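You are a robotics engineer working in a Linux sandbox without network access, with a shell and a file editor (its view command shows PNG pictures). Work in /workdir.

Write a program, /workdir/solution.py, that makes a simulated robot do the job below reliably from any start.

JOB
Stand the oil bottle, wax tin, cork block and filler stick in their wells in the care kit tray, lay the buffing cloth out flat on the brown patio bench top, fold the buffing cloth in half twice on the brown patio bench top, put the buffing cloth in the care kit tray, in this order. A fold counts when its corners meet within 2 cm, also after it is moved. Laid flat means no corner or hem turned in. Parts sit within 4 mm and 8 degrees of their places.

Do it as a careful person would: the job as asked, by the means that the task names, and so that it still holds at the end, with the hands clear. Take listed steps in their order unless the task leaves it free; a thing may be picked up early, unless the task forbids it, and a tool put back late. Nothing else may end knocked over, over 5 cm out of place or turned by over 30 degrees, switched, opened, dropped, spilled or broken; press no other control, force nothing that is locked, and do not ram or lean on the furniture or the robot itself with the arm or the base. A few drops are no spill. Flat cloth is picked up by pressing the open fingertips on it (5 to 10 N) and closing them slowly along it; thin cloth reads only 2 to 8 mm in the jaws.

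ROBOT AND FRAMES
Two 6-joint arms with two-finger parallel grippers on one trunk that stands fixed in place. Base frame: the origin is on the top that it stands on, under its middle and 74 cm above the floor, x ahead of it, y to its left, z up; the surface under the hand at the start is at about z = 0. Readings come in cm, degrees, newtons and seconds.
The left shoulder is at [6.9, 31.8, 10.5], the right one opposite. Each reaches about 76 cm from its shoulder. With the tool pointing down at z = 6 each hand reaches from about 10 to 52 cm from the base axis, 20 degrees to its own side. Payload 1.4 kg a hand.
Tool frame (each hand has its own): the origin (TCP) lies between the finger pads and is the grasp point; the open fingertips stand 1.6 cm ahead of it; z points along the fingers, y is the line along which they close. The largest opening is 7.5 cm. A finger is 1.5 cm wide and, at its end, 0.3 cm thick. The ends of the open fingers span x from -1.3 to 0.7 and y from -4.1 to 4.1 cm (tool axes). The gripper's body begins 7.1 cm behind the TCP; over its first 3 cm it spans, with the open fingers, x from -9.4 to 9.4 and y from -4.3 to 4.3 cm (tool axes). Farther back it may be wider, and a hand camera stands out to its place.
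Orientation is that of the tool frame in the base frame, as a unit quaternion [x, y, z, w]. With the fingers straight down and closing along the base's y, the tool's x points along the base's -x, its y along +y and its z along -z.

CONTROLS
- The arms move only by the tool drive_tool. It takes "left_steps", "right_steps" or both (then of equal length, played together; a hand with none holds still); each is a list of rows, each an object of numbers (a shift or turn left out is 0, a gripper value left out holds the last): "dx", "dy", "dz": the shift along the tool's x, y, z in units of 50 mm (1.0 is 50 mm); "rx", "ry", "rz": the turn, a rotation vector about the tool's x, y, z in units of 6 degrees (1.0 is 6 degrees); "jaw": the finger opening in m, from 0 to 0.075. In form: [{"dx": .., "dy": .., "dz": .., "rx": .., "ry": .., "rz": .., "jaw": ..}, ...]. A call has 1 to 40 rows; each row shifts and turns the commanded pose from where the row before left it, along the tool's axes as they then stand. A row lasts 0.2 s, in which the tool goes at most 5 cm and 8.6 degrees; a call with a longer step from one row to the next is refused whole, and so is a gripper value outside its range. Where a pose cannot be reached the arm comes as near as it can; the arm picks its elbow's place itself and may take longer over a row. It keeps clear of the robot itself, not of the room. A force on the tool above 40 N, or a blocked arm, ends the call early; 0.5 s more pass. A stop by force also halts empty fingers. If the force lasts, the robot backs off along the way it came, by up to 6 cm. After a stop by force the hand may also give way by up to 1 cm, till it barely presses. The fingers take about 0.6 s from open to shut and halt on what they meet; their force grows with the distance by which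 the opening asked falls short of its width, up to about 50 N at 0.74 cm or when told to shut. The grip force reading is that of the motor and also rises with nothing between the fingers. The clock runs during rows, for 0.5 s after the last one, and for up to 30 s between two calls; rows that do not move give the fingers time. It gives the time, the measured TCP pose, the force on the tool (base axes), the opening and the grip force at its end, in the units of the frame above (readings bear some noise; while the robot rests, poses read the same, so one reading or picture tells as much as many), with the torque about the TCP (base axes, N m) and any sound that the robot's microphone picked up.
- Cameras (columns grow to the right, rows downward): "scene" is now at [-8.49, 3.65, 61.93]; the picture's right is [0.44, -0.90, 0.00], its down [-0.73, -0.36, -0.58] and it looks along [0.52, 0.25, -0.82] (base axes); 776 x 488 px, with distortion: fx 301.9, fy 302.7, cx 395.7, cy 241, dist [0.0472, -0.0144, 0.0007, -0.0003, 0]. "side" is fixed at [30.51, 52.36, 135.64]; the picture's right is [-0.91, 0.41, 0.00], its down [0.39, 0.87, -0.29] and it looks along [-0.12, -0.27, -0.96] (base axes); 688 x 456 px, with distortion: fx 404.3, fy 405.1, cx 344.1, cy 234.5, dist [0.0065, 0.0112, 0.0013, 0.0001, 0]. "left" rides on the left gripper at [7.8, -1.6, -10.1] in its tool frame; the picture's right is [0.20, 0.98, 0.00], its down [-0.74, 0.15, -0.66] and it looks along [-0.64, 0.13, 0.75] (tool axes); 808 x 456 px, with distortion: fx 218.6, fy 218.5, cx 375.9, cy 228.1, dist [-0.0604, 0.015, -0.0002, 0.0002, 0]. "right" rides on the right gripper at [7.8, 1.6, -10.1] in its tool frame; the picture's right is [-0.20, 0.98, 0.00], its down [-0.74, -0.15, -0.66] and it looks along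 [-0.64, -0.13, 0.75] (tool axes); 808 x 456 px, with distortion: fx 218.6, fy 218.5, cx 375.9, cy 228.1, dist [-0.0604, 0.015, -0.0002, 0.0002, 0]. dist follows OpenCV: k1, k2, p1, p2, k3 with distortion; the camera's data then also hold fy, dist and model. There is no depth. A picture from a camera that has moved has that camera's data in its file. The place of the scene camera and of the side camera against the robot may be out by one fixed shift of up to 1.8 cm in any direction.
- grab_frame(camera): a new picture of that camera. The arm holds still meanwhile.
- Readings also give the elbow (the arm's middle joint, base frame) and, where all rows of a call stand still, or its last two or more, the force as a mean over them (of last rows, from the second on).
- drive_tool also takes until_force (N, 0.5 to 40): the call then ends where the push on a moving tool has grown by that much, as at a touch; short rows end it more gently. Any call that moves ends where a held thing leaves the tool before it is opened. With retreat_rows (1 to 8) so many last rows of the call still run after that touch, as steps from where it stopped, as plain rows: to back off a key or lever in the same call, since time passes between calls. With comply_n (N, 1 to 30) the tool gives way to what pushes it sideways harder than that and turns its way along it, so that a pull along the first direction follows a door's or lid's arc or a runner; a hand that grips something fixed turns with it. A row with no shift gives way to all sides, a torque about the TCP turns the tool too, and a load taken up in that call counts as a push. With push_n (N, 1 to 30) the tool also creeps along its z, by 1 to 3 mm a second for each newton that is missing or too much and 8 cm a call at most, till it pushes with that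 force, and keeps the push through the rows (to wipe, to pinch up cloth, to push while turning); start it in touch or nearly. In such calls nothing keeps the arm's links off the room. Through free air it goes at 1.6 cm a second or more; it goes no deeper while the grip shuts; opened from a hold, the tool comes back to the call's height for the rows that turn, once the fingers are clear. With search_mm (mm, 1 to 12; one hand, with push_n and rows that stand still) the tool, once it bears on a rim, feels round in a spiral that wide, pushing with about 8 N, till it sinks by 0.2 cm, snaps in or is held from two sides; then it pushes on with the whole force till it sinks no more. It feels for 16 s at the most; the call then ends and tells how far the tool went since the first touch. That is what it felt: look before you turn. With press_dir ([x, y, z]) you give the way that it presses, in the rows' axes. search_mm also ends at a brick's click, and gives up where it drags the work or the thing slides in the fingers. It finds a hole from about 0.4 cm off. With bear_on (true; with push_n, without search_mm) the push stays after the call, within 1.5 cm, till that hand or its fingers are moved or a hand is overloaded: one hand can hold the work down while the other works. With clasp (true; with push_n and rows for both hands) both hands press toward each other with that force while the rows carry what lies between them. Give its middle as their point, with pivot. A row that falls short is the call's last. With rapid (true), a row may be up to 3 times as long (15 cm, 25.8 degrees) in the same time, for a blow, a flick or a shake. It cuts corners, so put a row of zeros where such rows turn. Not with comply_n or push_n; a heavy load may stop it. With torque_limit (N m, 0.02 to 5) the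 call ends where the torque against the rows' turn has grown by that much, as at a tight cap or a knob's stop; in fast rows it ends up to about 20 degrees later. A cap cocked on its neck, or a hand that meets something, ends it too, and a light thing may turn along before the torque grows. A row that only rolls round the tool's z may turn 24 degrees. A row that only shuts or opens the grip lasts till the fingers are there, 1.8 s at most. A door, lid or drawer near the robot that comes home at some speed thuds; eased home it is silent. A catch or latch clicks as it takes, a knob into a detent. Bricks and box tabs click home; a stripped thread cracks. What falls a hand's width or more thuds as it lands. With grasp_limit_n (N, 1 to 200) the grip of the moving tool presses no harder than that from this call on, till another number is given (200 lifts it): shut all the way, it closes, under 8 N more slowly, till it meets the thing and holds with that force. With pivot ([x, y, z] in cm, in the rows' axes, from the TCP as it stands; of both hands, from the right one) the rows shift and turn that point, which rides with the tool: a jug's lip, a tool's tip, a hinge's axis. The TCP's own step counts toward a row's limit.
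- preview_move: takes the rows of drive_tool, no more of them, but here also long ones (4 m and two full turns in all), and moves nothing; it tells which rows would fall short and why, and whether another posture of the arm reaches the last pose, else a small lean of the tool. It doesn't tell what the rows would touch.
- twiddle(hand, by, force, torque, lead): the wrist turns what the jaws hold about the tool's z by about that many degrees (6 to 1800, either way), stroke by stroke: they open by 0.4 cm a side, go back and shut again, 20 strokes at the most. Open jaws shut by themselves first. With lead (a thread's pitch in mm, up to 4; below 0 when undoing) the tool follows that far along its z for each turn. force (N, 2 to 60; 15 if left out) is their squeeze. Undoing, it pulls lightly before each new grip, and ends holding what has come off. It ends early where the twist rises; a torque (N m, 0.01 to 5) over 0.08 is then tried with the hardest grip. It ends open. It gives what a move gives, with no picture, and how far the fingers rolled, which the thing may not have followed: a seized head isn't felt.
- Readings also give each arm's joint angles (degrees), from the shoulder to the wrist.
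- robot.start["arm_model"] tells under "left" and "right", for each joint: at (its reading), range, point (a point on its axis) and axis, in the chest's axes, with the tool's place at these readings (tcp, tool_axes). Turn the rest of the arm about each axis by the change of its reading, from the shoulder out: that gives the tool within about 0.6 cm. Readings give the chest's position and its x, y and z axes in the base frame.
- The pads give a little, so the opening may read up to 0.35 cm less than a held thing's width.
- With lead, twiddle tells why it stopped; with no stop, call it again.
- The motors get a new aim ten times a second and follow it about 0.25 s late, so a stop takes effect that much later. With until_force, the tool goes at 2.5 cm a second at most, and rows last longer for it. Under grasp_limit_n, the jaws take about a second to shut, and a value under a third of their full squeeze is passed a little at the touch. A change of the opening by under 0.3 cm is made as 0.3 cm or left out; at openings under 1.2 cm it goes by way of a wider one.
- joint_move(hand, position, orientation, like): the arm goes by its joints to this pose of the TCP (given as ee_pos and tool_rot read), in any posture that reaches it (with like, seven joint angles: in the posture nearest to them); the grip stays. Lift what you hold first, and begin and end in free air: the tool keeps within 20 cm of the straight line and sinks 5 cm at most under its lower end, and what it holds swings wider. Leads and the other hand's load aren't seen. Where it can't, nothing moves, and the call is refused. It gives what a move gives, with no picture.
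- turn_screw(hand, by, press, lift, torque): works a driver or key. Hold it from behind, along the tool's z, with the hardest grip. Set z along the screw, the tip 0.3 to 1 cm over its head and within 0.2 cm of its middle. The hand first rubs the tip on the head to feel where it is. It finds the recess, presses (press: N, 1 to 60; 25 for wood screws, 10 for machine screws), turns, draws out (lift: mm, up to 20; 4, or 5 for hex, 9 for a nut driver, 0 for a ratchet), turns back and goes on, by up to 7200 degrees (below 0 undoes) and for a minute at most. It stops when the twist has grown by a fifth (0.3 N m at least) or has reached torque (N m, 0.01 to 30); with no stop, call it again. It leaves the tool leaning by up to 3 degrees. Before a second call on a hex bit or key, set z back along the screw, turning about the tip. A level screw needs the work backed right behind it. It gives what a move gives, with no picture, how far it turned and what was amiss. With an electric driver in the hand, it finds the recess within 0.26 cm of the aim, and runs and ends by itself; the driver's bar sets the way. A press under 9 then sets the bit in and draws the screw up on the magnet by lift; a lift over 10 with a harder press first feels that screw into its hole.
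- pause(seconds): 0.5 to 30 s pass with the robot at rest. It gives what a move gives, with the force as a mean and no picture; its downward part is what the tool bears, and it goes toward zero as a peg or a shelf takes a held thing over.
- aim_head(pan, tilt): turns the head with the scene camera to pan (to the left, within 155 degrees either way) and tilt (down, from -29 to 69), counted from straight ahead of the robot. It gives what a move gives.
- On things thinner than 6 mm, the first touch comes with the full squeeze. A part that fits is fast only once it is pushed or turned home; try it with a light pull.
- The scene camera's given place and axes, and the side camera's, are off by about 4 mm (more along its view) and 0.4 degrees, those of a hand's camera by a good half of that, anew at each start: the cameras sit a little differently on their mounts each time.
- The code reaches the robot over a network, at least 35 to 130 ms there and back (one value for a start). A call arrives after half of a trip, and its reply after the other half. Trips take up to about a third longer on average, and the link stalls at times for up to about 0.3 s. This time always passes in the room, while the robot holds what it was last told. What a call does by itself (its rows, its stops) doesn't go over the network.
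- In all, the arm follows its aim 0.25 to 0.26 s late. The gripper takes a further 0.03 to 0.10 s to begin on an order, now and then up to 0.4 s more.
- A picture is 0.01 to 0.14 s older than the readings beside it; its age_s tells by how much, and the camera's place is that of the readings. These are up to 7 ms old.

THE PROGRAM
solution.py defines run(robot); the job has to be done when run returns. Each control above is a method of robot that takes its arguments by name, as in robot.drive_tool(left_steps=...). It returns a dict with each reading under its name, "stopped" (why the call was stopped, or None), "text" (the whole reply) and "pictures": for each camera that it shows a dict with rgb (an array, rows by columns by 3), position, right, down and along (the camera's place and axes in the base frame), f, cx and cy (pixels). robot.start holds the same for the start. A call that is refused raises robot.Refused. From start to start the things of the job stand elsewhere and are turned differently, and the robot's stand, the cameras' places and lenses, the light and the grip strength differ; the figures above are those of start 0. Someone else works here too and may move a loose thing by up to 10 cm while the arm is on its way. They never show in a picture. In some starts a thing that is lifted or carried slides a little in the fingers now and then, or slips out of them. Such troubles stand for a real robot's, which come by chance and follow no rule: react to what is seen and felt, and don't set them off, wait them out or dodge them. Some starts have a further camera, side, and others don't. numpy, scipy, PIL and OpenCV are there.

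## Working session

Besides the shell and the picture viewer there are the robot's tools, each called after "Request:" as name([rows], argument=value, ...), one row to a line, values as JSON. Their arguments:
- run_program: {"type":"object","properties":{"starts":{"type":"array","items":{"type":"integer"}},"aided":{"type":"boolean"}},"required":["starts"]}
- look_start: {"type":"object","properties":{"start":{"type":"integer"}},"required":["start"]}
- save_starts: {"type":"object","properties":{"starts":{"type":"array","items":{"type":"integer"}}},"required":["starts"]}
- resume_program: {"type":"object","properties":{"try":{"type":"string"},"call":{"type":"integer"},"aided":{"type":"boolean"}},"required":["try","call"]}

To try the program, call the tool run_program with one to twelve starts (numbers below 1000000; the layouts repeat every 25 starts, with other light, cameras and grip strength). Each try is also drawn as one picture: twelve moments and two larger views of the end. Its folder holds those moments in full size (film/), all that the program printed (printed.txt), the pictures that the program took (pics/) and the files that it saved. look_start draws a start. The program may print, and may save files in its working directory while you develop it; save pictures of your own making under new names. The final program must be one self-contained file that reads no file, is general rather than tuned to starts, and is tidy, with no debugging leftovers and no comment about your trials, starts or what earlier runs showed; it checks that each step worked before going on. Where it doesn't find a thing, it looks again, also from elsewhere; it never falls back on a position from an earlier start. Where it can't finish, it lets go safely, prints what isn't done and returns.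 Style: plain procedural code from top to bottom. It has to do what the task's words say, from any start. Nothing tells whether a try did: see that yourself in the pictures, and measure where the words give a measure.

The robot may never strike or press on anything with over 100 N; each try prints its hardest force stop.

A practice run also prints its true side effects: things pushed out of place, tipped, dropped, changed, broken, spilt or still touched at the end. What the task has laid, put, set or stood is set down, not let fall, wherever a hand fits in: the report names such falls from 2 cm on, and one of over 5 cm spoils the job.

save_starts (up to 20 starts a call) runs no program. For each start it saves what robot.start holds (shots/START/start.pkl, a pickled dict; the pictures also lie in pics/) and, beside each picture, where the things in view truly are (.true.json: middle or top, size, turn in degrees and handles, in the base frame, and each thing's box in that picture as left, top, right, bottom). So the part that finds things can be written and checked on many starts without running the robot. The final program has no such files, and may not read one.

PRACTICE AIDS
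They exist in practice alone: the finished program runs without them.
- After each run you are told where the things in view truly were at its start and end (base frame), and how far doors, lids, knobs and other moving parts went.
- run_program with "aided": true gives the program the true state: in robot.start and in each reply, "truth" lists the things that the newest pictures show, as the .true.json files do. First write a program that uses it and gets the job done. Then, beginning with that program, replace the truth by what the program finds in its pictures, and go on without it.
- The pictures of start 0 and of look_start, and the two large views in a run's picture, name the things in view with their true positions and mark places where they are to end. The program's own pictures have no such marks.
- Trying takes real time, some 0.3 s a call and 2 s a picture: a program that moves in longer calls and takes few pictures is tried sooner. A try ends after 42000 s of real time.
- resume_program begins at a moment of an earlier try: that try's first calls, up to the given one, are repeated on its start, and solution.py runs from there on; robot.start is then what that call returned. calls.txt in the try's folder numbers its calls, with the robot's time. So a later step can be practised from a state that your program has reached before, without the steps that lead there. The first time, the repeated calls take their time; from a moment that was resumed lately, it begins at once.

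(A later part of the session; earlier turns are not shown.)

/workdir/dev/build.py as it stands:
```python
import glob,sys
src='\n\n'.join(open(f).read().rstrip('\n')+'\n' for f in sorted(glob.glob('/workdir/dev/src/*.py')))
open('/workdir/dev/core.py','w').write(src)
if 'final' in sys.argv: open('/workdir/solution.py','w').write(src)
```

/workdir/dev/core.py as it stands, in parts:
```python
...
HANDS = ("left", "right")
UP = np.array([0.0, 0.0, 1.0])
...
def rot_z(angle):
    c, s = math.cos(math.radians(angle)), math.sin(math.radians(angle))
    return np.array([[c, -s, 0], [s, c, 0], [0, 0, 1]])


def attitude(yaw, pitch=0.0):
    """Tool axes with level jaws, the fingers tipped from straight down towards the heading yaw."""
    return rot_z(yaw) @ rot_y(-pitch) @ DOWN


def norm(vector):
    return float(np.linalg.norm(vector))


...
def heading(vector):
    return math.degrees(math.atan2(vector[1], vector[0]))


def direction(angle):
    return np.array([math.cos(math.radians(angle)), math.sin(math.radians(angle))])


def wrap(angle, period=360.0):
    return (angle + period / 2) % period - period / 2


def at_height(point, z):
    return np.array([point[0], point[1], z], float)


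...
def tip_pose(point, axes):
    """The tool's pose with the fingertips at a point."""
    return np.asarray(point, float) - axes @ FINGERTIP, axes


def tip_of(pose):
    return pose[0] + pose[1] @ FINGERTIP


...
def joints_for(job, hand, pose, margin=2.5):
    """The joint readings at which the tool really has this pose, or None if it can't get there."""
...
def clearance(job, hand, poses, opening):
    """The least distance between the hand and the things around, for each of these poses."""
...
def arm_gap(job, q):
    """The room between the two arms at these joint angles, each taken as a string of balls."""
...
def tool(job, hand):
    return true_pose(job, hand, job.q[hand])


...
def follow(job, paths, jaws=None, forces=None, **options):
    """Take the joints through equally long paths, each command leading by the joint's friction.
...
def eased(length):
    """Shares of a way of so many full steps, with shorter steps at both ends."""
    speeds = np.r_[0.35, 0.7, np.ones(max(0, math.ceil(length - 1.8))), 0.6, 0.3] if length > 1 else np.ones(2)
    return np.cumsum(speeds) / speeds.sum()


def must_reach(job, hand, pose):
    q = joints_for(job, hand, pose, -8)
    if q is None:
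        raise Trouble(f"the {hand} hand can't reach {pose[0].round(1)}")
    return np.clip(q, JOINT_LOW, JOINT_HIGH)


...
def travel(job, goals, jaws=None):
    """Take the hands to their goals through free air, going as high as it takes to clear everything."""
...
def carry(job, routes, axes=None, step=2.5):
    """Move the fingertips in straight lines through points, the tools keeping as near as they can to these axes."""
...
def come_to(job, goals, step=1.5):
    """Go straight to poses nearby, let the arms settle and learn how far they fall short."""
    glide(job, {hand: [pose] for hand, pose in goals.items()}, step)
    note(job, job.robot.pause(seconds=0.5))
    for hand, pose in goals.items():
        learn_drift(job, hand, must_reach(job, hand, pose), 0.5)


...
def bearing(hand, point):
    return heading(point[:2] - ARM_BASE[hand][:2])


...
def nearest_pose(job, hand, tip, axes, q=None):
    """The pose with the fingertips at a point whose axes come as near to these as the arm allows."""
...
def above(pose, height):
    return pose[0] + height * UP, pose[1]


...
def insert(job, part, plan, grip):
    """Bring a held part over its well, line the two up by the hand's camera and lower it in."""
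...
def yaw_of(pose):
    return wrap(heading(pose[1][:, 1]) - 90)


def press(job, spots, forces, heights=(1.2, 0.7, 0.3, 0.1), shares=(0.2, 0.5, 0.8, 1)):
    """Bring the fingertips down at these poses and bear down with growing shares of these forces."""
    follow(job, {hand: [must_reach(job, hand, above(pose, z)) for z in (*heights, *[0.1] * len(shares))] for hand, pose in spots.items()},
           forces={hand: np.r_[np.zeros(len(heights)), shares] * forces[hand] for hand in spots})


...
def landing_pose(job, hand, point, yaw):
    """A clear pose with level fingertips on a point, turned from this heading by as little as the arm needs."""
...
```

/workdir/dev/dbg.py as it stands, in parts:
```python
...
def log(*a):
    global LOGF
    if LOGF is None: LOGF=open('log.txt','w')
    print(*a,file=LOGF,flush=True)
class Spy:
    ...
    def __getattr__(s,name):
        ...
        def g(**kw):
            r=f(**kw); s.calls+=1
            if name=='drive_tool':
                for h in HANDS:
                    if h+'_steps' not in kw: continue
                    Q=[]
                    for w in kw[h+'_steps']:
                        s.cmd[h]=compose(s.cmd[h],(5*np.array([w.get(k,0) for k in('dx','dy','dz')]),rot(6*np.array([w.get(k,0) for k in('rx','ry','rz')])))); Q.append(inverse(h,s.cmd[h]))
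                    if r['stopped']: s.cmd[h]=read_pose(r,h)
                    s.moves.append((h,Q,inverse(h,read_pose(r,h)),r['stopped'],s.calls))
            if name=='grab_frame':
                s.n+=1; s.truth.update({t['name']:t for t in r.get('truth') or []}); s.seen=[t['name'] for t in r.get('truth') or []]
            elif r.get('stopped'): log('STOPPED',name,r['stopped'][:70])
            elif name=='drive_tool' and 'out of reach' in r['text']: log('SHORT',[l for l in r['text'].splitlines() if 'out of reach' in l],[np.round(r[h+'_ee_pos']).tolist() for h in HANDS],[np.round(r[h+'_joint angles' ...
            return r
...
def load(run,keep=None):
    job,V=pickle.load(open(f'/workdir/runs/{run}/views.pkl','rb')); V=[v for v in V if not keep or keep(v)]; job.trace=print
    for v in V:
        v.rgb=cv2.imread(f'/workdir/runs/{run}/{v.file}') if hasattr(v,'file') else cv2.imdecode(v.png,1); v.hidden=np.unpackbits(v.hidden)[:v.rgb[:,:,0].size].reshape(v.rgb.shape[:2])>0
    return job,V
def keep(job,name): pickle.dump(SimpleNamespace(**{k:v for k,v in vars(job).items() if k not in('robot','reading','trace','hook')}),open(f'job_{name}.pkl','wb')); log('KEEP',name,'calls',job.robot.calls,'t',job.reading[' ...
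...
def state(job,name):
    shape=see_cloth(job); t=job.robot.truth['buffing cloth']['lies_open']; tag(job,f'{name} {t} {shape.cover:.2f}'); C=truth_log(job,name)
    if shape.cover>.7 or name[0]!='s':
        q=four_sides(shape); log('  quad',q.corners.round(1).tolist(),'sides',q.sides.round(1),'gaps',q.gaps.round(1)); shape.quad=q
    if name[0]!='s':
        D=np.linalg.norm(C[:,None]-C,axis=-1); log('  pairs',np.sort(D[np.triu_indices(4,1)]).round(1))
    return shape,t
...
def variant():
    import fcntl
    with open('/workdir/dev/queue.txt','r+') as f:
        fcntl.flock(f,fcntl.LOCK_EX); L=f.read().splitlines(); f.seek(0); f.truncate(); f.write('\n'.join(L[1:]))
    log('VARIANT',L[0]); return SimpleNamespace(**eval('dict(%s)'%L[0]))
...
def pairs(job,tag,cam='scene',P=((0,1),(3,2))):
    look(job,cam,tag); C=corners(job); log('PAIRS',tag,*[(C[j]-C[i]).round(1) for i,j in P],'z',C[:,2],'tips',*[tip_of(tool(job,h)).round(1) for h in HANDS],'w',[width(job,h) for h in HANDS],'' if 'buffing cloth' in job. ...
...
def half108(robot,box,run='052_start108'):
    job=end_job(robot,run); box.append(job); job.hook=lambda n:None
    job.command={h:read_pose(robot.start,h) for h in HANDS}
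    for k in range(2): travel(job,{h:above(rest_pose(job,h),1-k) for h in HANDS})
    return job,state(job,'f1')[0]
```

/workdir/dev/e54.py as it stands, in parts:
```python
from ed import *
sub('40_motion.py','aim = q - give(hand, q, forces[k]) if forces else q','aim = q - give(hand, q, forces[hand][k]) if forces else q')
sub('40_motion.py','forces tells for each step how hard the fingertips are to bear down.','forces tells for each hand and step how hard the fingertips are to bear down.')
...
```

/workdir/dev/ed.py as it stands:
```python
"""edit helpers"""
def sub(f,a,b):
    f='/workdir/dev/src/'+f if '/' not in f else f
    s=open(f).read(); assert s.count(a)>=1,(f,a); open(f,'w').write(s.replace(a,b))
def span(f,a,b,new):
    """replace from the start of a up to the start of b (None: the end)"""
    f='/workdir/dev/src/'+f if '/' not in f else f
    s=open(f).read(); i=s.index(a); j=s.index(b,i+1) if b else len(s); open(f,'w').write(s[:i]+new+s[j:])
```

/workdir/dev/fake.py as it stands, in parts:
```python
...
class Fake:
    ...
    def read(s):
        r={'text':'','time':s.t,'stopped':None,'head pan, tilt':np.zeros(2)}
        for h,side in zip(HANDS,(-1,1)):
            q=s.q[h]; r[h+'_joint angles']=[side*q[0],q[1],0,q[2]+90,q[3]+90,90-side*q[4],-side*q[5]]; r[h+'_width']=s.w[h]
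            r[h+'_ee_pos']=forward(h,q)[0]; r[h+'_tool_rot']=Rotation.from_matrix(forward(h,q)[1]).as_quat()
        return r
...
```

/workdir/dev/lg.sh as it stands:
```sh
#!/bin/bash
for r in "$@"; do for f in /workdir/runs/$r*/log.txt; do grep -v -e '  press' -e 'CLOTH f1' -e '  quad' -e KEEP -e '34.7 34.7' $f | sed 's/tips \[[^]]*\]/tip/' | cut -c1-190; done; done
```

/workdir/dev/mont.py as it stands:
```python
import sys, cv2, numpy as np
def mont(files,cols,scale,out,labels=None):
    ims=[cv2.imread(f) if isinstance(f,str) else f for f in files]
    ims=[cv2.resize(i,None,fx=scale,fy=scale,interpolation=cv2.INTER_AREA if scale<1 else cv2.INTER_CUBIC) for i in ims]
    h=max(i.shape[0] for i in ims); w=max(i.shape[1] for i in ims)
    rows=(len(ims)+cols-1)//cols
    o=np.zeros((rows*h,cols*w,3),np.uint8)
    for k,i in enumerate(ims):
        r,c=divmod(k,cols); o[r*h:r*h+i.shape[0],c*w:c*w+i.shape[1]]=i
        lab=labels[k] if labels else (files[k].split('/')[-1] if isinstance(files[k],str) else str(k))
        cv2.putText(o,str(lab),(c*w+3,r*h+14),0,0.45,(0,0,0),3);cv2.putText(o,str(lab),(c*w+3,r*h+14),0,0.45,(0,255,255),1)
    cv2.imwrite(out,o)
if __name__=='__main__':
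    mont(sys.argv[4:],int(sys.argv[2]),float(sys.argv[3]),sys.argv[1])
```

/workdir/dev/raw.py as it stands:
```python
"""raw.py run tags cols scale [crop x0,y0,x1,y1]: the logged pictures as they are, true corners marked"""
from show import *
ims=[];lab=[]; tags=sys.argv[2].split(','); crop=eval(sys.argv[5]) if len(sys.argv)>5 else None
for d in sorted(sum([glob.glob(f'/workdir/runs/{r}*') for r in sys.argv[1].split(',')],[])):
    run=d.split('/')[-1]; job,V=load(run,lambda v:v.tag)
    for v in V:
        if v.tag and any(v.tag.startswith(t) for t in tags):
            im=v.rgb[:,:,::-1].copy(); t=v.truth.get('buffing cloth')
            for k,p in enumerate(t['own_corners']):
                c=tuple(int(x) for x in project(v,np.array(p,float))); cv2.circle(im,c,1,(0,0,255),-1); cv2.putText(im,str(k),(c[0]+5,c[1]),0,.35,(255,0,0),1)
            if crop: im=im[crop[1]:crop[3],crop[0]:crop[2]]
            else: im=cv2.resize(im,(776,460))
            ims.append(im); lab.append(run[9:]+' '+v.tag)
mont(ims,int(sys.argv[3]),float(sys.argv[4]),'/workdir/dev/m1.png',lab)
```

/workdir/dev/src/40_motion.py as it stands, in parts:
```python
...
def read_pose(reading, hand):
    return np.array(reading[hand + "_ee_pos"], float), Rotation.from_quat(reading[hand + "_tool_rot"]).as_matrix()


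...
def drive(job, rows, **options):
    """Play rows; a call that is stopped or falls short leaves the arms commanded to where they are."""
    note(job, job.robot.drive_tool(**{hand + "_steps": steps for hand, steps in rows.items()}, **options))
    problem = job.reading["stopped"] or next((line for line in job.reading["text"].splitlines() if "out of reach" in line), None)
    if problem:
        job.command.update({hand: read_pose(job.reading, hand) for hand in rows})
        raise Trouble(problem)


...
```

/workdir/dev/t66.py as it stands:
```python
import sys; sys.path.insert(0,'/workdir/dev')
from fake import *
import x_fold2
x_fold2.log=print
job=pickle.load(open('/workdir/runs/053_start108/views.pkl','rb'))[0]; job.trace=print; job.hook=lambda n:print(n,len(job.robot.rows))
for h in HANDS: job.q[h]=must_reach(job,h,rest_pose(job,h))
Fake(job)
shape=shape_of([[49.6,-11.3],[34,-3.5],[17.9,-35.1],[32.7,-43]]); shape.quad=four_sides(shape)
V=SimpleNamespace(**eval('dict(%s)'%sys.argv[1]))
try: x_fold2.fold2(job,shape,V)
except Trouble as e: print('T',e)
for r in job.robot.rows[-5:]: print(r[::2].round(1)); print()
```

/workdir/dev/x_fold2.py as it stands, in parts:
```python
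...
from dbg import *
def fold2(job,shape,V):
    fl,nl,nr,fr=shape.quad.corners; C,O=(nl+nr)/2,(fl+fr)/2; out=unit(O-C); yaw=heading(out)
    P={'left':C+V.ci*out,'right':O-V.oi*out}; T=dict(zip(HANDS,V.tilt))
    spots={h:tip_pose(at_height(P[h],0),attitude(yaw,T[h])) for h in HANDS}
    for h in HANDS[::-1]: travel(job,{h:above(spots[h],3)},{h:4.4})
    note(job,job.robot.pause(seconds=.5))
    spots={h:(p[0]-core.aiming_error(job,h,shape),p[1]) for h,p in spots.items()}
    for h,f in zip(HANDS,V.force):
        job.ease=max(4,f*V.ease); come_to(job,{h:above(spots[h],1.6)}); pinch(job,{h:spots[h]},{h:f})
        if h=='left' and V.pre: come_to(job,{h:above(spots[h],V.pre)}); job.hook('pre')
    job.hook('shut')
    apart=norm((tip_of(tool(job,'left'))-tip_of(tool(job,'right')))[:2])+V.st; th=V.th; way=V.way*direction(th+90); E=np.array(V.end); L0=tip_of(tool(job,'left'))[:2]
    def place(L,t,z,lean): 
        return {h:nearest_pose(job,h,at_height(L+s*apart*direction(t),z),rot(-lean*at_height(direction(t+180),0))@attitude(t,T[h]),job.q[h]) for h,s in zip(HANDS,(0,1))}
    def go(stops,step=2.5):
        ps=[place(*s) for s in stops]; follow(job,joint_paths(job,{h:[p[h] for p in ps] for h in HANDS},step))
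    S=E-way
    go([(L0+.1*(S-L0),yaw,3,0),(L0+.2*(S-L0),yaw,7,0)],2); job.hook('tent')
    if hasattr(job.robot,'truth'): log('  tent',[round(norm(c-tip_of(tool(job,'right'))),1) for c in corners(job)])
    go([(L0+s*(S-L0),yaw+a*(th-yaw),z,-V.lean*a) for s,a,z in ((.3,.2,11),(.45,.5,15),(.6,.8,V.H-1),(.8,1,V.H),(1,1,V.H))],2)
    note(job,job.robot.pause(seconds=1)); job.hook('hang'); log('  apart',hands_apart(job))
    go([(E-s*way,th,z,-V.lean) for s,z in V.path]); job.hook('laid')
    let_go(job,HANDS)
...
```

```bash
cd /workdir; python3 - <<'E'
s=open('dev/x_fold2.py').read()
s=s.replace("    travel(job,{h:above(p,4) for h,p in spots.items()},dict.fromkeys(spots,4.4)); note","    for h in HANDS[::-1]: travel(job,{h:above(spots[h],3)},{h:4.4})\n    note")
open('dev/x_fold2.py','w').write(s)
E
python3 dev/t66.py "force=(8,26),ease=.35,pre=0,tilt=(38,-5),lean=20,ci=1.2,oi=2.0,st=0.5,th=-85,way=-21,end=(28,-11),H=19,path=((0.92,16.3),(0.58,14),(0.29,10.5),(0,5.5))" | grep -v press | tail -50
```

```text
T the arms would meet
[[ 23.6  55.2  22.6  17.5 -58.7  22.1  47.5  15.5  15.5  30.   29.2]
 [ 23.6  55.2  22.6  22.2 -57.4  20.   49.2  15.5  15.9  30.   25.3]
 [ 23.6  55.2  22.6  27.4 -54.8  17.5  51.   15.5  16.5  30.   20.7]
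 [ 23.6  55.2  22.6  32.  -51.   14.9  52.1  15.5  17.2  30.   16.2]
 [ 23.6  55.2  22.6  35.7 -46.3  12.2  52.5  15.5  16.3  30.   11.6]
 [ 23.6  55.2  22.6  38.3 -40.9   9.6  52.2  15.5  13.8  30.    7.2]
 [ 23.6  55.2  22.6  39.7 -35.    6.9  51.8  15.5  11.4  30.    3.2]
 [ 23.6  55.2  22.6  39.7 -29.    4.2  51.   15.5   8.6  30.    3.3]
 [ 23.6  55.2  22.6  39.3 -26.3   3.   50.4  15.5   7.3  30.    5. ]]
```

```bash
cd /workdir; cat > dev/t67.py <<'E'
import sys; sys.path.insert(0,'/workdir/dev')
from dbg import *
job=pickle.load(open('/workdir/runs/053_start108/views.pkl','rb'))[0]
for L in ((27,-19.9),(28,-19),(30,-19),(31,-21),(33,-21)):
  for lp in (30,34,38):
    print(L,lp,[[None if None in [None if q is None else 1 for q in Q.values()] else round(float(arm_gap(job,Q)),1) for z in (0,3,7) for Q in [{'left':joints_for(job,'left',tip_pose(at_height(L,z),attitude(-27,lp))),'right':joints_for(job,'right',tip_pose(at_height(L+13.7*direction(-27),z),attitude(-27,rp)))}]] for rp in (5,-5,-10)])
E
python3 dev/t67.py
```

```text
(27, -19.9) 30 [[1.5, 1.4, 1.2], [1.7, 0.9, 0.1], [0.9, 0.2, -0.8]]
(27, -19.9) 34 [[2.2, 2.1, 1.9], [1.5, 0.7, 0.1], [0.9, 0.1, -0.6]]
(27, -19.9) 38 [[2.3, 2.2, 1.7], [1.3, 0.8, 0.3], [0.9, 0.3, -0.1]]
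(28, -19) 30 [[1.5, 1.4, 1.2], [2.3, 1.7, 0.6], [1.5, 0.9, -0.2]]
(28, -19) 34 [[2.2, 2.1, 1.9], [2.2, 1.5, 0.6], [1.5, 0.9, 0.0]]
(28, -19) 38 [[2.9, 2.8, 2.4], [2.3, 1.5, 0.8], [1.8, 1.0, 0.5]]
(30, -19) 30 [[1.4, 1.3, 1.0], [2.7, 1.9, 0.6], [1.8, 0.9, -0.1]]
(30, -19) 34 [[2.2, 2.0, 1.8], [2.5, 1.9, 0.7], [1.7, 1.0, 0.1]]
(30, -19) 38 [[2.9, 2.7, 2.5], [2.5, 1.9, 0.8], [1.8, 1.3, 0.4]]
(31, -21) 30 [[1.4, 1.3, None], [2.0, 0.9, None], [1.0, -0.3, None]]
(31, -21) 34 [[2.1, 2.0, 0.9], [1.6, 0.8, -0.4], [0.7, -0.2, None]]
(31, -21) 38 [[2.8, 2.6, 1.5], [1.5, 0.9, -0.4], [0.7, 0.1, None]]
(33, -21) 30 [[1.3, 1.2, None], [2.0, 0.8, None], [0.6, -0.4, None]]
(33, -21) 34 [[2.0, 1.9, 0.3], [1.8, 0.6, -0.9], [0.6, -0.4, None]]
(33, -21) 38 [[2.8, 2.6, 0.9], [1.8, 0.6, -0.4], [0.9, -0.2, None]]
```

```bash
cd /workdir; python3 - <<'E'
s=open('dev/x_fold2.py').read()
s=s.replace("def fold2(job,shape,V):","core.keeps_apart=lambda job,paths:all(arm_gap(job,{**job.q,**dict(zip(paths,step))})>-1.2 for step in zip(*paths.values()))\ndef fold2(job,shape,V):")
open('dev/x_fold2.py','w').write(s); open('solution.py','w').write(s)
E
V="force=(8,26),ease=.35,pre=0,tilt=(38,-5),lean=20,ci=1.2,oi=2.0,st=0.5,th=-85,way=-21,end=(28,-11),H=19,path=((0.92,16.3),(0.58,14),(0.29,10.5),(0,5.5))"
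python3 dev/t66.py "$V" | grep -v press | tail -32; echo "$V" > dev/queue.txt
```

```text
Traceback (most recent call last):
  File "/workdir/dev/t66.py", line 10, in <module>
    try: x_fold2.fold2(job,shape,V)
         ~~~~~~~~~~~~~^^^^^^^^^^^^^
  File "/workdir/dev/x_fold2.py", line 12, in fold2
    job.ease=max(4,f*V.ease); come_to(job,{h:above(spots[h],1.6)}); pinch(job,{h:spots[h]},{h:f})
                                                                    ~~~~~^^^^^^^^^^^^^^^^^^^^^^^^
  File "/workdir/dev/dbg.py", line 63, in g
    r=f(*a,**k)
  File "/workdir/dev/core.py", line 1593, in pinch
    press(job, spots, forces)
    ~~~~~^^^^^^^^^^^^^^^^^^^^
  File "/workdir/dev/dbg.py", line 64, in g
    if after: after(r,*a,**k)
              ~~~~~^^^^^^^^^^
  File "/workdir/dev/dbg.py", line 74, in _pressed
    log('  press',force,*[((tip_of(tool(job,h))-tip_of(p)).round(1),job.reading[h+'_force']) for h,p in spots.items()])
                                                                    ~~~~~~~~~~~^^^^^^^^^^^^
KeyError: 'left_force'
```

```bash
cd /workdir; sed -i "s/r\[h+'_width'\]=s.w\[h\]/r[h+'_width']=s.w[h]; r[h+'_force']=[0,0,0]/" dev/fake.py
V="force=(8,26),ease=.35,pre=0,tilt=(38,-5),lean=20,ci=1.2,oi=2.0,st=0.5,th=-85,way=-21,end=(28,-11),H=19,path=((0.92,16.3),(0.58,14),(0.29,10.5),(0,5.5))"
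python3 dev/t66.py "$V" | grep -v press | tail -32; echo "$V" > dev/queue.txt
```

```text
tent 13
hang 14
  apart 16.13341964475708
laid 15
[[ 26.4 -18.3  -1.6  39.7 -26.6  -1.2   1.9   1.2   3.   34.5   5.1]
 [ 27.6 -17.8   1.   41.6 -25.6   1.1   2.2   3.4   5.4  36.4   5. ]
 [ 29.1 -17.2   4.1  43.5 -24.6   4.1   2.6   6.1   8.4  38.    4.8]
 [ 30.5 -16.6   6.5  44.8 -24.1   6.5   2.4   8.6  10.9  38.    4.3]]

[[ 31.  -16.4   7.5  45.1 -24.2   7.5   3.1   9.6  11.9  37.7   3.5]
 [ 32.5 -15.8  10.   45.4 -25.3  10.1   5.1  10.9  14.7  37.7   1.9]
 [ 34.5 -15.1  12.6  45.5 -26.5  12.7   3.8  11.8  17.2  37.3   5. ]
 [ 36.6 -14.2  15.2  45.3 -27.7  15.2   3.6  11.3  19.5  39.2   8.2]
 [ 39.2 -13.3  17.3  44.6 -28.1  17.3   4.2   8.5  21.6  42.6  10.7]
 [ 42.1 -12.   18.5  45.1 -27.6  18.5   6.5   6.9  22.5  48.9  12.5]
 [ 45.5 -10.6  19.   46.9 -26.6  19.    8.5   6.1  22.8  54.2  14.5]
 [ 48.4  -9.4  19.   49.8 -25.5  19.    9.1   6.   22.6  56.2  16.1]]

[[ 48.5  -9.2  18.3  49.9 -25.3  18.3   9.    5.5  21.9  55.5  15.2]
 [ 45.8  -9.6  15.7  47.2 -25.5  15.8   7.9   3.9  19.8  50.5  10.3]
 [ 41.4  -9.9  14.3  42.8 -25.9  14.4   6.6   3.8  18.5  45.6   6.8]
 [ 38.1 -10.5  12.9  39.2 -26.2  12.5   5.5   3.   16.8  43.5   5.7]
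 [ 34.5 -10.5  10.7  35.8 -26.5  10.7   5.5   4.   14.7  42.3   8.5]
 [ 31.3 -11.1   8.1  32.7 -26.8   7.9   5.3   4.9  11.7  42.2  14.3]
 [ 28.5 -11.1   5.9  29.9 -27.    5.8   5.8   4.6   9.4  42.2  19.6]]

[[ 28.  -11.    5.5  29.4 -27.1   5.5   6.    4.7   8.4  42.2  20.6]]

[[ 28.  -11.    6.   29.4 -27.1   6.    5.9   5.    9.   42.2  19.7]
 [ 28.  -11.    8.6  29.4 -27.1   8.6   5.7   6.6  12.   42.2  14.4]
 [ 28.  -11.   11.   29.4 -27.1  11.    5.5   8.2  14.8  42.2   8.5]]
```

```bash
cd /workdir; sed -i "s/apart=norm((tip_of(tool(job,'left'))-tip_of(tool(job,'right')))\[:2\])+V.st/apart=norm(spots['left'][0]+spots['left'][1]@FINGERTIP-tip_of(spots['right']))+V.st/" dev/x_fold2.py; grep -n "apart=" dev/x_fold2.py | cut -c1-150; cp dev/x_fold2.py solution.py
```

```text
3:core.keeps_apart=lambda job,paths:all(arm_gap(job,{**job.q,**dict(zip(paths,step))})>-1.2 for step in zip(*paths.values()))
15:    apart=norm(spots['left'][0]+spots['left'][1]@FINGERTIP-tip_of(spots['right']))+V.st; th=V.th; way=V.way*direction(th+90); E=np.array(V.end); L0
```

Request:
resume_program(try="053_start108", call=272, aided=true)

```text
start 108: the program ran to its end; ended at 596 s after 26 calls; force stops 0; side effects: ck cloth is still touched; picture: runs/083_start108/film.png
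truly, at the start (base frame, cm): worktop oil bottle middle [42.6, 29.3, 5.2], turned 31.0 degrees; wax tin middle [42.1, -13.8, 1.9], turned 126.0 degrees; cork block middle [50.9, 5.6, 1.9], turned 99.0 degrees; filler stick middle [49.2, 17.9, 3.4], turned 178.0 degrees; buffing cloth middle [1.6, 58.6, 2.2], its own corners [[14.3, 62.4, 0.4], [2.4, 64.9, 0.1], [-9.1, 63.7, 0.1], [-3.6, 49.6, 0.1]], 21% lying open; brown patio bench top top [22.0, -20.0, 0.0], turned -90.0 degrees; care kit tray top [23.6, 12.0, 0.6], turned -90.0 degrees; care kit tray middle [27.5, 12.0, 1.8], turned 90.0 degrees
truly, at the end (base frame, cm): worktop oil bottle middle [39.5, 3.4, 5.8], turned -77.0 degrees; wax tin middle [39.6, 9.8, 2.5], turned 128.0 degrees; cork block middle [39.6, 17.0, 2.5], turned -90.0 degrees; filler stick middle [39.7, 21.9, 4.0], turned -169.0 degrees; buffing cloth middle [36.2, -22.0, 2.4], its own corners [[37.0, -37.5, 0.2], [38.6, -37.0, 0.1], [48.1, -11.8, 1.0], [48.0, -12.5, 0.1]], 37% lying open; brown patio bench top top [22.0, -20.0, 0.0], turned -90.0 degrees; care kit tray top [23.5, 12.0, 0.6], turned -90.0 degrees; care kit tray middle [27.5, 12.0, 1.8], turned 90.0 degrees
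```

```bash
cd /workdir; cat runs/083*/log.txt | cut -c1-230; python3 dev/raw.py 083 r,l 4 0.5
```

```text
VARIANT force=(8,26),ease=.35,pre=0,tilt=(38,-5),lean=20,ci=1.2,oi=2.0,st=0.5,th=-85,way=-21,end=(28,-11),H=19,path=((0.92,16.3),(0.58,14),(0.29,10.5),(0,5.5))
CLOTH f1  [[30.5, -42.5, 0.1], [31.9, -42.6, 0.1], [48.7, -11.7, 1.0], [48.4, -12.4, 0.1]] 0.51 t 552.5 calls 3
  quad [[49.599998474121094, -11.399999618530273], [34.0, -3.4000000953674316], [17.899999618530273, -35.099998474121094], [32.599998474121094, -43.0]] sides [17.5 35.6 16.7 35.8] gaps [0.2 0.2 0.4 1.2]
  pairs [ 1.2  1.4 34.4 35.  35.2 35.8]
aim right [ 0.83  0.36 -0.17] [ 0.23 -0.18 -1.01] 46 0.4
  press {'left': 8} (array([-0.1, -0.1,  0.2]), [0.9, -0.7, 11.9])
  press {'left': 4} (array([ 0. , -0.2,  0.3]), [-0.9, -0.5, 7.9])
  pinch left [ 27.  -19.8] yaw -28 tilt 38 off [ 0.  -0.2  0.3] w 0.17
  press {'right': 26} (array([-0.1, -0.2, -0.3]), [0.2, 0.8, 26.6])
STOPPED drive_tool stopped in row 7 (right hand): the held thing left the tool; the comma
  press {'right': 26} (array([-0.2, -0.3, -0.4]), [-1.6, -1.0, 29.0])
  press {'right': 9.1} (array([-0.1, -0.3, -0.1]), [0.7, -0.8, 14.6])
  pinch right [ 38.5 -26.6] yaw -28 tilt 5 off [-0.1 -0.3 -0.1] w 0.7
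PAIRS shut [ 1.3  0.2 -0.1] [16.9 27.7  0.8] [16.6 27.1 -0.1] z [0.2 0.1 1.  0.1] tips [ 27.1 -20.2   0.6] [ 38.4 -26.9  -0.1] w [0.17, 0.7] 
   gap 1.6
SHORT ['left hand out of reach, approached as far as the arm can: row 7 (row 7: the arm would meet the other arm; short by 0.4 cm and 0.0 degrees)'] [[30.0, -20.0, 12.0], [44.0, -25.0, 7.0]] [[70.0, 36.0, 0.0, 69.0, 35.0, 116.0, 3
FAILED job.hook('tent')
    ~~^^^^^^^^^^^^^^^^^^^^^^^^^^^^^^^^^^^^^^^^^^^^^^^^^^^
  File "solution.py", line 19, in go
    ps=[place(*s) for s in stops]; follow(job,joint_paths(job,{h:[p[h] for p in ps] for h in HANDS},step))
                                   ~~~~~~^^^^^^^^^^^^^^^^^^^^^^^^^^^^^^^^^^^^^^^^^^^^^^^^^^^^^^^^^^^^^^^^^
  File "/workdir/dev/core.py", line 658, in follow
    send(job, commands, jaws, **options)
    ~~~~^^^^^^^^^^^^^^^^^^^^^^^^^^^^^^^^
  File "/workdir/dev/core.py", line 626, in send
    drive(job, {hand: rows[hand][first:first + 40] for hand in rows}, **options)
    ~~~~~^^^^^^^^^^^^^^^^^^^^^^^^^^^^^^^^^^^^^^^^^^^^^^^^^^^^^^^^^^^^^^^^^^^^^^^
  File "/workdir/dev/core.py", line 607, in drive
    raise Trouble(problem)
core.Trouble: left hand out of reach, approached as far as the arm can: row 7 (row 7: the arm would meet the other arm; short by 0.4 cm and 0.0 degrees)
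```

```bash
cd /workdir; sed -i "s/r\['stopped'\]\[:70\]/r['stopped'][:170]/" dev/dbg.py; python3 - <<'E'
import sys; sys.path.insert(0,'dev')
from ed import *
sub('40_motion.py','job.command.update({hand: read_pose(job.reading, hand) for hand in rows})','job.command.update({hand: read_pose(job.reading, hand) for hand in (HANDS if job.reading["stopped"] else rows)})')
E
python3 dev/build.py;  echo "force=(8,26),ease=.35,pre=0,tilt=(38,-5),lean=20,ci=1.2,oi=2.0,st=0.5,th=-85,way=-21,end=(28,-11),H=19,path=((0.92,16.3),(0.58,14),(0.29,10.5),(0,5.5))" > dev/queue.txt
```

```text
(no output)
```

Request:
resume_program(try="053_start108", call=272, aided=true)

```text
start 108: the program ran to its end; ended at 596 s after 26 calls; force stops 0; side effects: ck cloth is still touched; picture: runs/084_start108/film.png
truly, at the start (base frame, cm): worktop oil bottle middle [42.6, 29.3, 5.2], turned 31.0 degrees; wax tin middle [42.1, -13.8, 1.9], turned 126.0 degrees; cork block middle [50.9, 5.6, 1.9], turned 99.0 degrees; filler stick middle [49.2, 17.9, 3.4], turned 178.0 degrees; buffing cloth middle [1.6, 58.6, 2.2], its own corners [[14.3, 62.4, 0.4], [2.4, 64.9, 0.1], [-9.1, 63.7, 0.1], [-3.6, 49.6, 0.1]], 21% lying open; brown patio bench top top [22.0, -20.0, 0.0], turned -90.0 degrees; care kit tray top [23.6, 12.0, 0.6], turned -90.0 degrees; care kit tray middle [27.5, 12.0, 1.8], turned 90.0 degrees
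truly, at the end (base frame, cm): worktop oil bottle middle [39.5, 3.4, 5.8], turned -77.0 degrees; wax tin middle [39.6, 9.8, 2.5], turned 128.0 degrees; cork block middle [39.6, 17.0, 2.5], turned -90.0 degrees; filler stick middle [39.7, 21.9, 4.0], turned -169.0 degrees; buffing cloth middle [36.7, -21.7, 1.7], its own corners [[38.1, -37.8, 0.2], [39.7, -37.0, 0.1], [49.6, -11.8, 1.0], [49.3, -12.4, 0.1]], 40% lying open; brown patio bench top top [22.0, -20.0, 0.0], turned -90.0 degrees; care kit tray top [23.5, 12.0, 0.6], turned -90.0 degrees; care kit tray middle [27.5, 12.0, 1.8], turned 90.0 degrees
```

```bash
cd /workdir; dev/lg.sh 084; grep STOP runs/084*/log.txt; python3 dev/raw.py 084 r,l 4 0.5
```

```text
VARIANT force=(8,26),ease=.35,pre=0,tilt=(38,-5),lean=20,ci=1.2,oi=2.0,st=0.5,th=-85,way=-21,end=(28,-11),H=19,path=((0.92,16.3),(0.58,14),(0.29,10.5),(0,5.5))
  pairs [ 1.2  1.4 34.4 35.  35.2 35.8]
aim right [ 0.83  0.36 -0.17] [ 0.23 -0.18 -1.01] 46 0.4
  pinch left [ 27.  -19.8] yaw -28 tilt 38 off [ 0.  -0.2  0.3] w 0.17
STOPPED drive_tool stopped in row 7 (right hand): the held thing left the tool; the commanded pose is now the measured one
  pinch right [ 38.5 -26.6] yaw -28 tilt 5 off [-0.1 -0.3 -0.1] w 0.7
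PAIRS shut [ 1.3  0.2 -0.1] [16.9 27.7  0.8] [16.6 27.1 -0.1] z [0.2 0.1 1.  0.1] tip [ 38.4 -26.9  -0.1] w [0.17, 0.7] 
   gap 1.6
SHORT ['right hand out of reach, approached as far as the arm can: row 7 (row 7: the arm would meet the other arm; short by 0.8 cm and 0.0 degrees)'] [[29.0, -19.0, 8.0], [43.0, -25.0, 7.0]]
FAILED ob.hook('tent')
    ~~^^^^^^^^^^^^^^^^^^^^^^^^^^^^^^^^^^^^^^^^^^^^^^^^^^^
  File "solution.py", line 19, in go
    ps=[place(*s) for s in stops]; follow(job,joint_paths(job,{h:[p[h] for p in ps] for h in HANDS},step))
                                   ~~~~~~^^^^^^^^^^^^^^^^^^^^^^^^^^^^^^^^^^^^^^^^^^^^^^^^^^^^^^^^^^^^^^^^^
  File "/workdir/dev/core.py", line 658, in follow
    send(job, commands, jaws, **options)
    ~~~~^^^^^^^^^^^^^^^^^^^^^^^^^^^^^^^^
  File "/workdir/dev/core.py", line 626, in send
    drive(job, {hand: rows[hand][first:first + 40] for hand in rows}, **options)
    ~~~~~^^^^^^^^^^^^^^^^^^^^^^^^^^^^^^^^^^^^^^^^^^^^^^^^^^^^^^^^^^^^^^^^^^^^^^^
  File "/workdir/dev/core.py", line 607, in drive
    raise Trouble(problem)
core.Trouble: right hand out of reach, approached as far as the arm can: row 7 (row 7: the arm would meet the other arm; short by 0.8 cm and 0.0 degrees)

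STOPPED drive_tool stopped in row 7 (right hand): the held thing left the tool; the commanded pose is now the measured one
```

```bash
cd /workdir; cat > dev/x_turn.py <<'E'
import sys; sys.path.insert(0,'/workdir/dev')
from dbg import *
def touch_pose(job,h,p):
    return landing_pose(job,h,p,bearing(h,p))
def slide(job,src,dst,pts,force,st=0.):
    """src,dst: (centre,yaw); pts: hand->local point"""
    n=int(max(norm(dst[0]-src[0])+abs(dst[1]-src[1])*.22,3)/1.5)+1
    def at(h,s):
        c=src[0]+s*(dst[0]-src[0]); y=src[1]+s*(dst[1]-src[1]); return c+rot_z(y)[:2,:2]@(np.array(pts[h])*(1+st*min(1,3*s)))
    spots={h:touch_pose(job,h,at(h,0)) for h in pts}
    travel(job,{h:above(p,4) for h,p in spots.items()},dict.fromkeys(spots,0)); come_to(job,{h:above(p,1.6) for h,p in spots.items()})
    press(job,spots,dict.fromkeys(spots,force))
    for part in np.array_split(eased(n),2):
        paths={h:[must_reach(job,h,nearest_pose(job,h,at_height(at(h,s),.1),attitude(bearing(h,at(h,s)),0),job.q[h])) for s in part] for h in pts}
        follow(job,paths,forces={h:[force]*len(part) for h in pts}); job.hook('tw'); log('   F',[job.reading[h+'_force'] for h in HANDS],'off',[(tip_of(tool(job,h))[:2]-at(h,part[-1])).round(1) for h in pts],round(arm_gap(job,job.q),1))
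    carry(job,{h:[tip_of(tool(job,h))+6*UP] for h in pts},step=2)
def turn(job,shape,V):
    fl,nl,nr,fr=shape.quad.corners; C,O=(nl+nr)/2,(fl+fr)/2
    slide(job,((C+O)/2,heading(O-C)),(np.array(V.to),V.th),V.pts,V.force,V.st)
@guarded
def run(robot,box):
    V=variant(); job,shape=half108(robot,box,V.run)
    job.hook=lambda n:pairs(job,n,P=((0,1),(3,2),(0,3)))
    turn(job,shape,V); shape,t=state(job,'f1b'); job.hook('end'); keep(job,'turned')
E
cp dev/x_turn.py solution.py
cat > dev/queue.txt <<'E'
run='052_start108',to=(36,-19),th=-90,pts=dict(left=(-4,11),right=(-4,-11)),force=6,st=0.02
run='053_start108',to=(35,-20),th=-70,pts=dict(left=(-2,11),right=(-4,-11)),force=6,st=0.02
E
```

```text
(no output)
```

Request:
resume_program(try="052_start108", call=272, aided=true)

```text
start 108: the program ran to its end; ended at 563 s after 9 calls; force stops 0; side effects: ck cloth is still touched; picture: runs/085_start108/film.png
truly, at the start (base frame, cm): worktop oil bottle middle [42.6, 29.3, 5.2], turned 31.0 degrees; wax tin middle [42.1, -13.8, 1.9], turned 126.0 degrees; cork block middle [50.9, 5.6, 1.9], turned 99.0 degrees; filler stick middle [49.2, 17.9, 3.4], turned 178.0 degrees; buffing cloth middle [1.6, 58.6, 2.2], its own corners [[14.3, 62.4, 0.4], [2.4, 64.9, 0.1], [-9.1, 63.7, 0.1], [-3.6, 49.6, 0.1]], 21% lying open; brown patio bench top top [22.0, -20.0, 0.0], turned -90.0 degrees; care kit tray top [23.6, 12.0, 0.6], turned -90.0 degrees; care kit tray middle [27.5, 12.0, 1.8], turned 90.0 degrees
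truly, at the end (base frame, cm): worktop oil bottle middle [39.5, 3.4, 5.8], turned -77.0 degrees; wax tin middle [39.6, 9.8, 2.5], turned 128.0 degrees; cork block middle [39.6, 17.0, 2.5], turned -90.0 degrees; filler stick middle [39.7, 21.9, 4.0], turned -169.0 degrees; buffing cloth middle [33.2, -19.2, 0.4], its own corners [[29.4, -37.6, 0.1], [30.1, -37.9, 0.1], [50.0, -9.3, 1.0], [49.2, -8.7, 0.1]], 47% lying open; brown patio bench top top [22.0, -20.0, 0.0], turned -90.0 degrees; care kit tray top [23.5, 12.0, 0.6], turned -90.0 degrees; care kit tray middle [27.5, 12.0, 1.8], turned 90.0 degrees
```

Request:
resume_program(try="053_start108", call=272, aided=true)

```text
start 108: the program ran to its end; ended at 579 s after 15 calls; force stops 0; side effects: none; picture: runs/086_start108/film.png
truly, at the start (base frame, cm): worktop oil bottle middle [42.6, 29.3, 5.2], turned 31.0 degrees; wax tin middle [42.1, -13.8, 1.9], turned 126.0 degrees; cork block middle [50.9, 5.6, 1.9], turned 99.0 degrees; filler stick middle [49.2, 17.9, 3.4], turned 178.0 degrees; buffing cloth middle [1.6, 58.6, 2.2], its own corners [[14.3, 62.4, 0.4], [2.4, 64.9, 0.1], [-9.1, 63.7, 0.1], [-3.6, 49.6, 0.1]], 21% lying open; brown patio bench top top [22.0, -20.0, 0.0], turned -90.0 degrees; care kit tray top [23.6, 12.0, 0.6], turned -90.0 degrees; care kit tray middle [27.5, 12.0, 1.8], turned 90.0 degrees
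truly, at the end (base frame, cm): worktop oil bottle middle [39.5, 3.4, 5.8], turned -77.0 degrees; wax tin middle [39.6, 9.8, 2.5], turned 128.0 degrees; cork block middle [39.6, 17.0, 2.5], turned -90.0 degrees; filler stick middle [39.7, 21.9, 4.0], turned -169.0 degrees; buffing cloth middle [33.4, -18.8, 0.5], its own corners [[26.8, -32.5, 0.2], [28.0, -32.1, 0.2], [52.1, -19.6, 1.0], [51.5, -19.9, 0.1]], 45% lying open; brown patio bench top top [22.0, -20.0, 0.0], turned -90.0 degrees; care kit tray top [23.5, 12.0, 0.6], turned -90.0 degrees; care kit carton middle [-0.5, -66.0, 5.5], turned 96.0 degrees
```

```bash
cd /workdir; dev/lg.sh 085 086; python3 dev/show.py 085,086 f1,tw 4 1.1
```

```text
VARIANT run='052_start108',to=(36,-19),th=-90,pts=dict(left=(-4,11),right=(-4,-11)),force=6,st=0.02
PAIRS tw [ 0.7 -0.3  0. ] [ 0.8 -0.6  0.9] [19.8 28.9  0. ] z [0.1 0.1 1.  0.1] tip [ 24.3 -26.3  -0.1] w [0.0, 0.0] 
   F [[-5.0, 3.9, 6.8], [4.9, -2.2, 3.7]] off [array([-1.8,  1. ]), array([ 0.3, -0.3])] 4.6
FAILED e "/workdir/dev/dbg.py", line 95, in run
    try: f(Spy(robot),box)
         ~^^^^^^^^^^^^^^^^
  File "solution.py", line 24, in run
    turn(job,shape,V); shape,t=state(job,'f1b'); job.hook('end'); keep(job,'turned')
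    ~~~~^^^^^^^^^^^^^
  File "solution.py", line 19, in turn
    slide(job,((C+O)/2,heading(O-C)),(np.array(V.to),V.th),V.pts,V.force,V.st)
    ~~~~~^^^^^^^^^^^^^^^^^^^^^^^^^^^^^^^^^^^^^^^^^^^^^^^^^^^^^^^^^^^^^^^^^^^^^
  File "solution.py", line 15, in slide
    follow(job,paths,forces={h:[force]*len(part) for h in pts}); job.hook('tw'); log('   F',[job.reading[h+'_force'] for h in HANDS],'off',[(tip_of(tool(job,h))[:2]-at(h,part[-1])).round(1) 
    ~~~~~~^^^^^^^^^^^^^^^^^^^^^^^^^^^^^^^^^^^^^^^^^^^^^^^^^^^^^
  File "/workdir/dev/core.py", line 647, in follow
    raise Trouble("the arms would meet")
core.Trouble: the arms would meet

VARIANT run='053_start108',to=(35,-20),th=-70,pts=dict(left=(-2,11),right=(-4,-11)),force=6,st=0.02
  pairs [ 1.2  1.4 34.4 35.  35.2 35.8]
PAIRS tw [ 1.1 -0.2 -0.1] [0.5 0.5 0.9] [25.1 23.6 -0.1] z [0.2 0.1 1.  0.1] tip [ 23.2 -26.1  -0.1] w [0.0, 0.0] 
   F [[-7.6, 6.7, 5.9], [-3.1, -3.1, 3.4]] off [array([-1.5,  0.8]), array([ 0.1, -0.2])] 4.6
PAIRS tw [1.2 0.4 0.2] [0.6 0.2 0.9] [24.7 12.6  0. ] z [0.1 0.3 1.  0.1] tip [ 23.1 -20.7  -0.1] w [0.0, 0.0] 
   F [[-1.4, -0.1, 10.5], [-2.4, -5.0, 4.4]] off [array([-1.5,  1.2]), array([-0. , -0.7])] 1.7
  pairs [ 1.1  1.3 26.5 27.2 27.7 28.4]
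PAIRS end [1.2 0.4 0. ] [0.6 0.3 0.9] [24.7 12.6 -0.1] z [0.2 0.2 1.  0.1] tip [ 16.4 -58.8  22.9] w [0.0, 0.0] 
```

View /workdir/dev/m1.png

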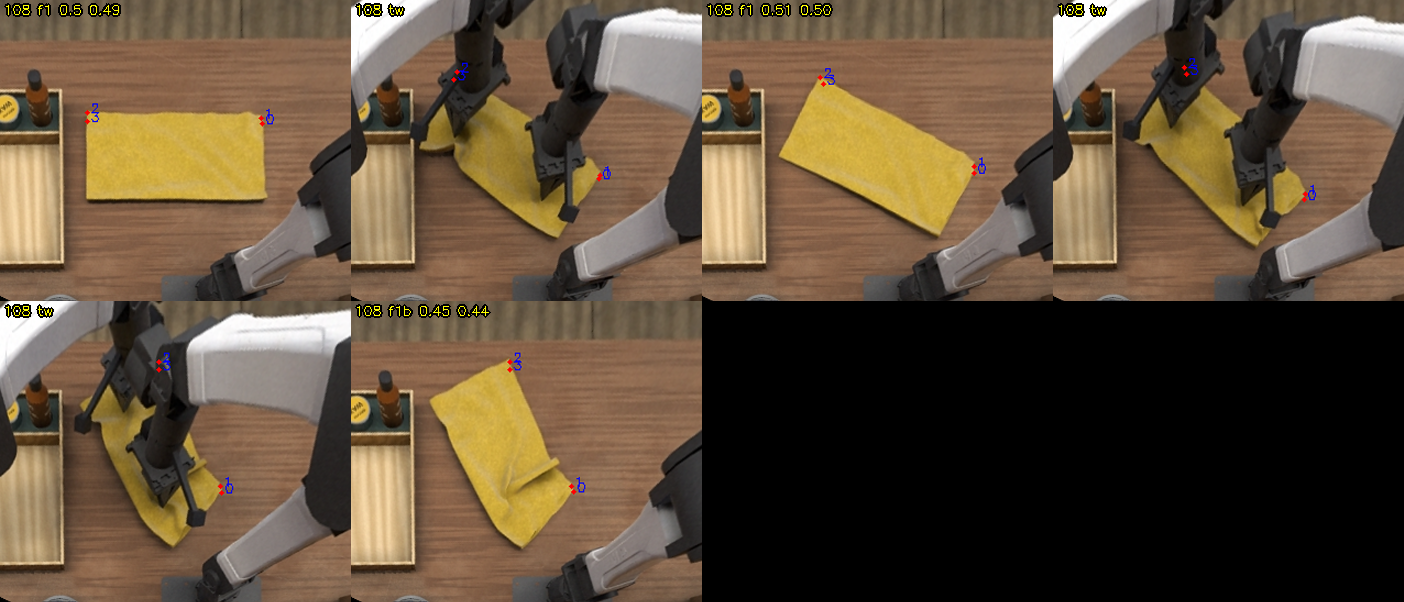

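```bash
cd /workdir; python3 - <<'E'
s=open('dev/x_turn.py').read()
a=s.index("    spots={h:touch_pose"); b=s.index("    travel(job,{h:above")
s=s[:a]+'''    D=dst[1]-src[1]; opts={}
    def pose(h,s,yaw,pitch): p=at(h,s); return nearest_pose(job,h,at_height(p,.1),rot(-pitch*rot_z(bearing(h,p))[:,1])@attitude(yaw+s*D))
    for h in pts:
        opts[h]=[]
        for off,pitch in itertools.product((-60,-30,0,30,60),(0,20)):
            yaw=bearing(h,at(h,.5))-D/2+off; P=[pose(h,s,yaw,pitch) for s in (0,.5,1)]
            err=max(abs(wrap(yaw_of(p)-yaw-s*D)) for p,s in zip(P,(0,.5,1))); opts[h].append((min(3,clearance(job,h,P,1).min())-err/8-pitch/60,yaw,pitch,[must_reach(job,h,p) for p in P]))
    sc,l,r=max(((l[0]+r[0]+min(4,*[arm_gap(job,dict(zip(HANDS,q))) for q in zip(l[3],r[3])]),l,r) for l in opts['left'] for r in opts['right']),key=lambda x:x[0]); log('  choice',round(sc,1),np.round(l[:3],1),np.round(r[:3],1))
    ch=dict(zip(HANDS,(l[1:3],r[1:3]))); spots={h:pose(h,0,*ch[h]) for h in pts}
'''+s[b:]
s=s.replace("nearest_pose(job,h,at_height(at(h,s),.1),attitude(bearing(h,at(h,s)),0),job.q[h])","pose(h,s,*ch[h])")
open('dev/x_turn.py','w').write(s); open('solution.py','w').write(s)
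E
cat > dev/queue.txt <<'E'
run='052_start108',to=(36,-20),th=-65,pts=dict(left=(-3,11),right=(-3,-11)),force=5,st=0.04
run='053_start108',to=(36,-20),th=-65,pts=dict(left=(-3,11),right=(-3,-11)),force=5,st=0.04
E
```

```text
(no output)
```

Request:
resume_program(try="052_start108", call=272, aided=true)

```text
start 108: the program ran to its end; ended at 575 s after 15 calls; force stops 0; side effects: none; picture: runs/087_start108/film.png
truly, at the start (base frame, cm): worktop oil bottle middle [42.6, 29.3, 5.2], turned 31.0 degrees; wax tin middle [42.1, -13.8, 1.9], turned 126.0 degrees; cork block middle [50.9, 5.6, 1.9], turned 99.0 degrees; filler stick middle [49.2, 17.9, 3.4], turned 178.0 degrees; buffing cloth middle [1.6, 58.6, 2.2], its own corners [[14.3, 62.4, 0.4], [2.4, 64.9, 0.1], [-9.1, 63.7, 0.1], [-3.6, 49.6, 0.1]], 21% lying open; brown patio bench top top [22.0, -20.0, 0.0], turned -90.0 degrees; care kit tray top [23.6, 12.0, 0.6], turned -90.0 degrees; care kit tray middle [27.5, 12.0, 1.8], turned 90.0 degrees
truly, at the end (base frame, cm): worktop oil bottle middle [39.5, 3.4, 5.8], turned -77.0 degrees; wax tin middle [39.6, 9.8, 2.5], turned 128.0 degrees; cork block middle [39.6, 17.0, 2.5], turned -90.0 degrees; filler stick middle [39.7, 21.9, 4.0], turned -169.0 degrees; buffing cloth middle [34.1, -19.4, 0.4], its own corners [[22.7, -33.8, 0.1], [23.3, -34.4, 0.1], [53.3, -18.5, 1.0], [52.9, -17.6, 0.1]], 48% lying open; brown patio bench top top [22.0, -20.0, 0.0], turned -90.0 degrees; care kit tray top [23.5, 12.0, 0.6], turned -90.0 degrees; care kit carton middle [-0.5, -66.0, 5.5], turned 96.0 degrees
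```

Request:
resume_program(try="053_start108", call=272, aided=true)

```text
start 108: the program ran to its end; ended at 553 s after 3 calls; force stops 0; side effects: none; picture: runs/088_start108/film.png
truly, at the start (base frame, cm): worktop oil bottle middle [42.6, 29.3, 5.2], turned 31.0 degrees; wax tin middle [42.1, -13.8, 1.9], turned 126.0 degrees; cork block middle [50.9, 5.6, 1.9], turned 99.0 degrees; filler stick middle [49.2, 17.9, 3.4], turned 178.0 degrees; buffing cloth middle [1.6, 58.6, 2.2], its own corners [[14.3, 62.4, 0.4], [2.4, 64.9, 0.1], [-9.1, 63.7, 0.1], [-3.6, 49.6, 0.1]], 21% lying open; brown patio bench top top [22.0, -20.0, 0.0], turned -90.0 degrees; care kit tray top [23.6, 12.0, 0.6], turned -90.0 degrees; care kit tray middle [27.5, 12.0, 1.8], turned 90.0 degrees
truly, at the end (base frame, cm): worktop oil bottle middle [39.5, 3.4, 5.8], turned -77.0 degrees; wax tin middle [39.6, 9.8, 2.5], turned 128.0 degrees; cork block middle [39.6, 17.0, 2.5], turned -90.0 degrees; filler stick middle [39.7, 21.9, 4.0], turned -169.0 degrees; buffing cloth middle [32.7, -23.3, 0.3], its own corners [[30.5, -42.5, 0.1], [31.9, -42.6, 0.1], [48.7, -11.7, 1.0], [48.4, -12.4, 0.1]], 51% lying open; brown patio bench top top [22.0, -20.0, 0.0], turned -90.0 degrees; care kit tray top [23.5, 12.0, 0.6], turned -90.0 degrees; care kit carton middle [-0.5, -66.0, 5.5], turned 96.0 degrees
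```

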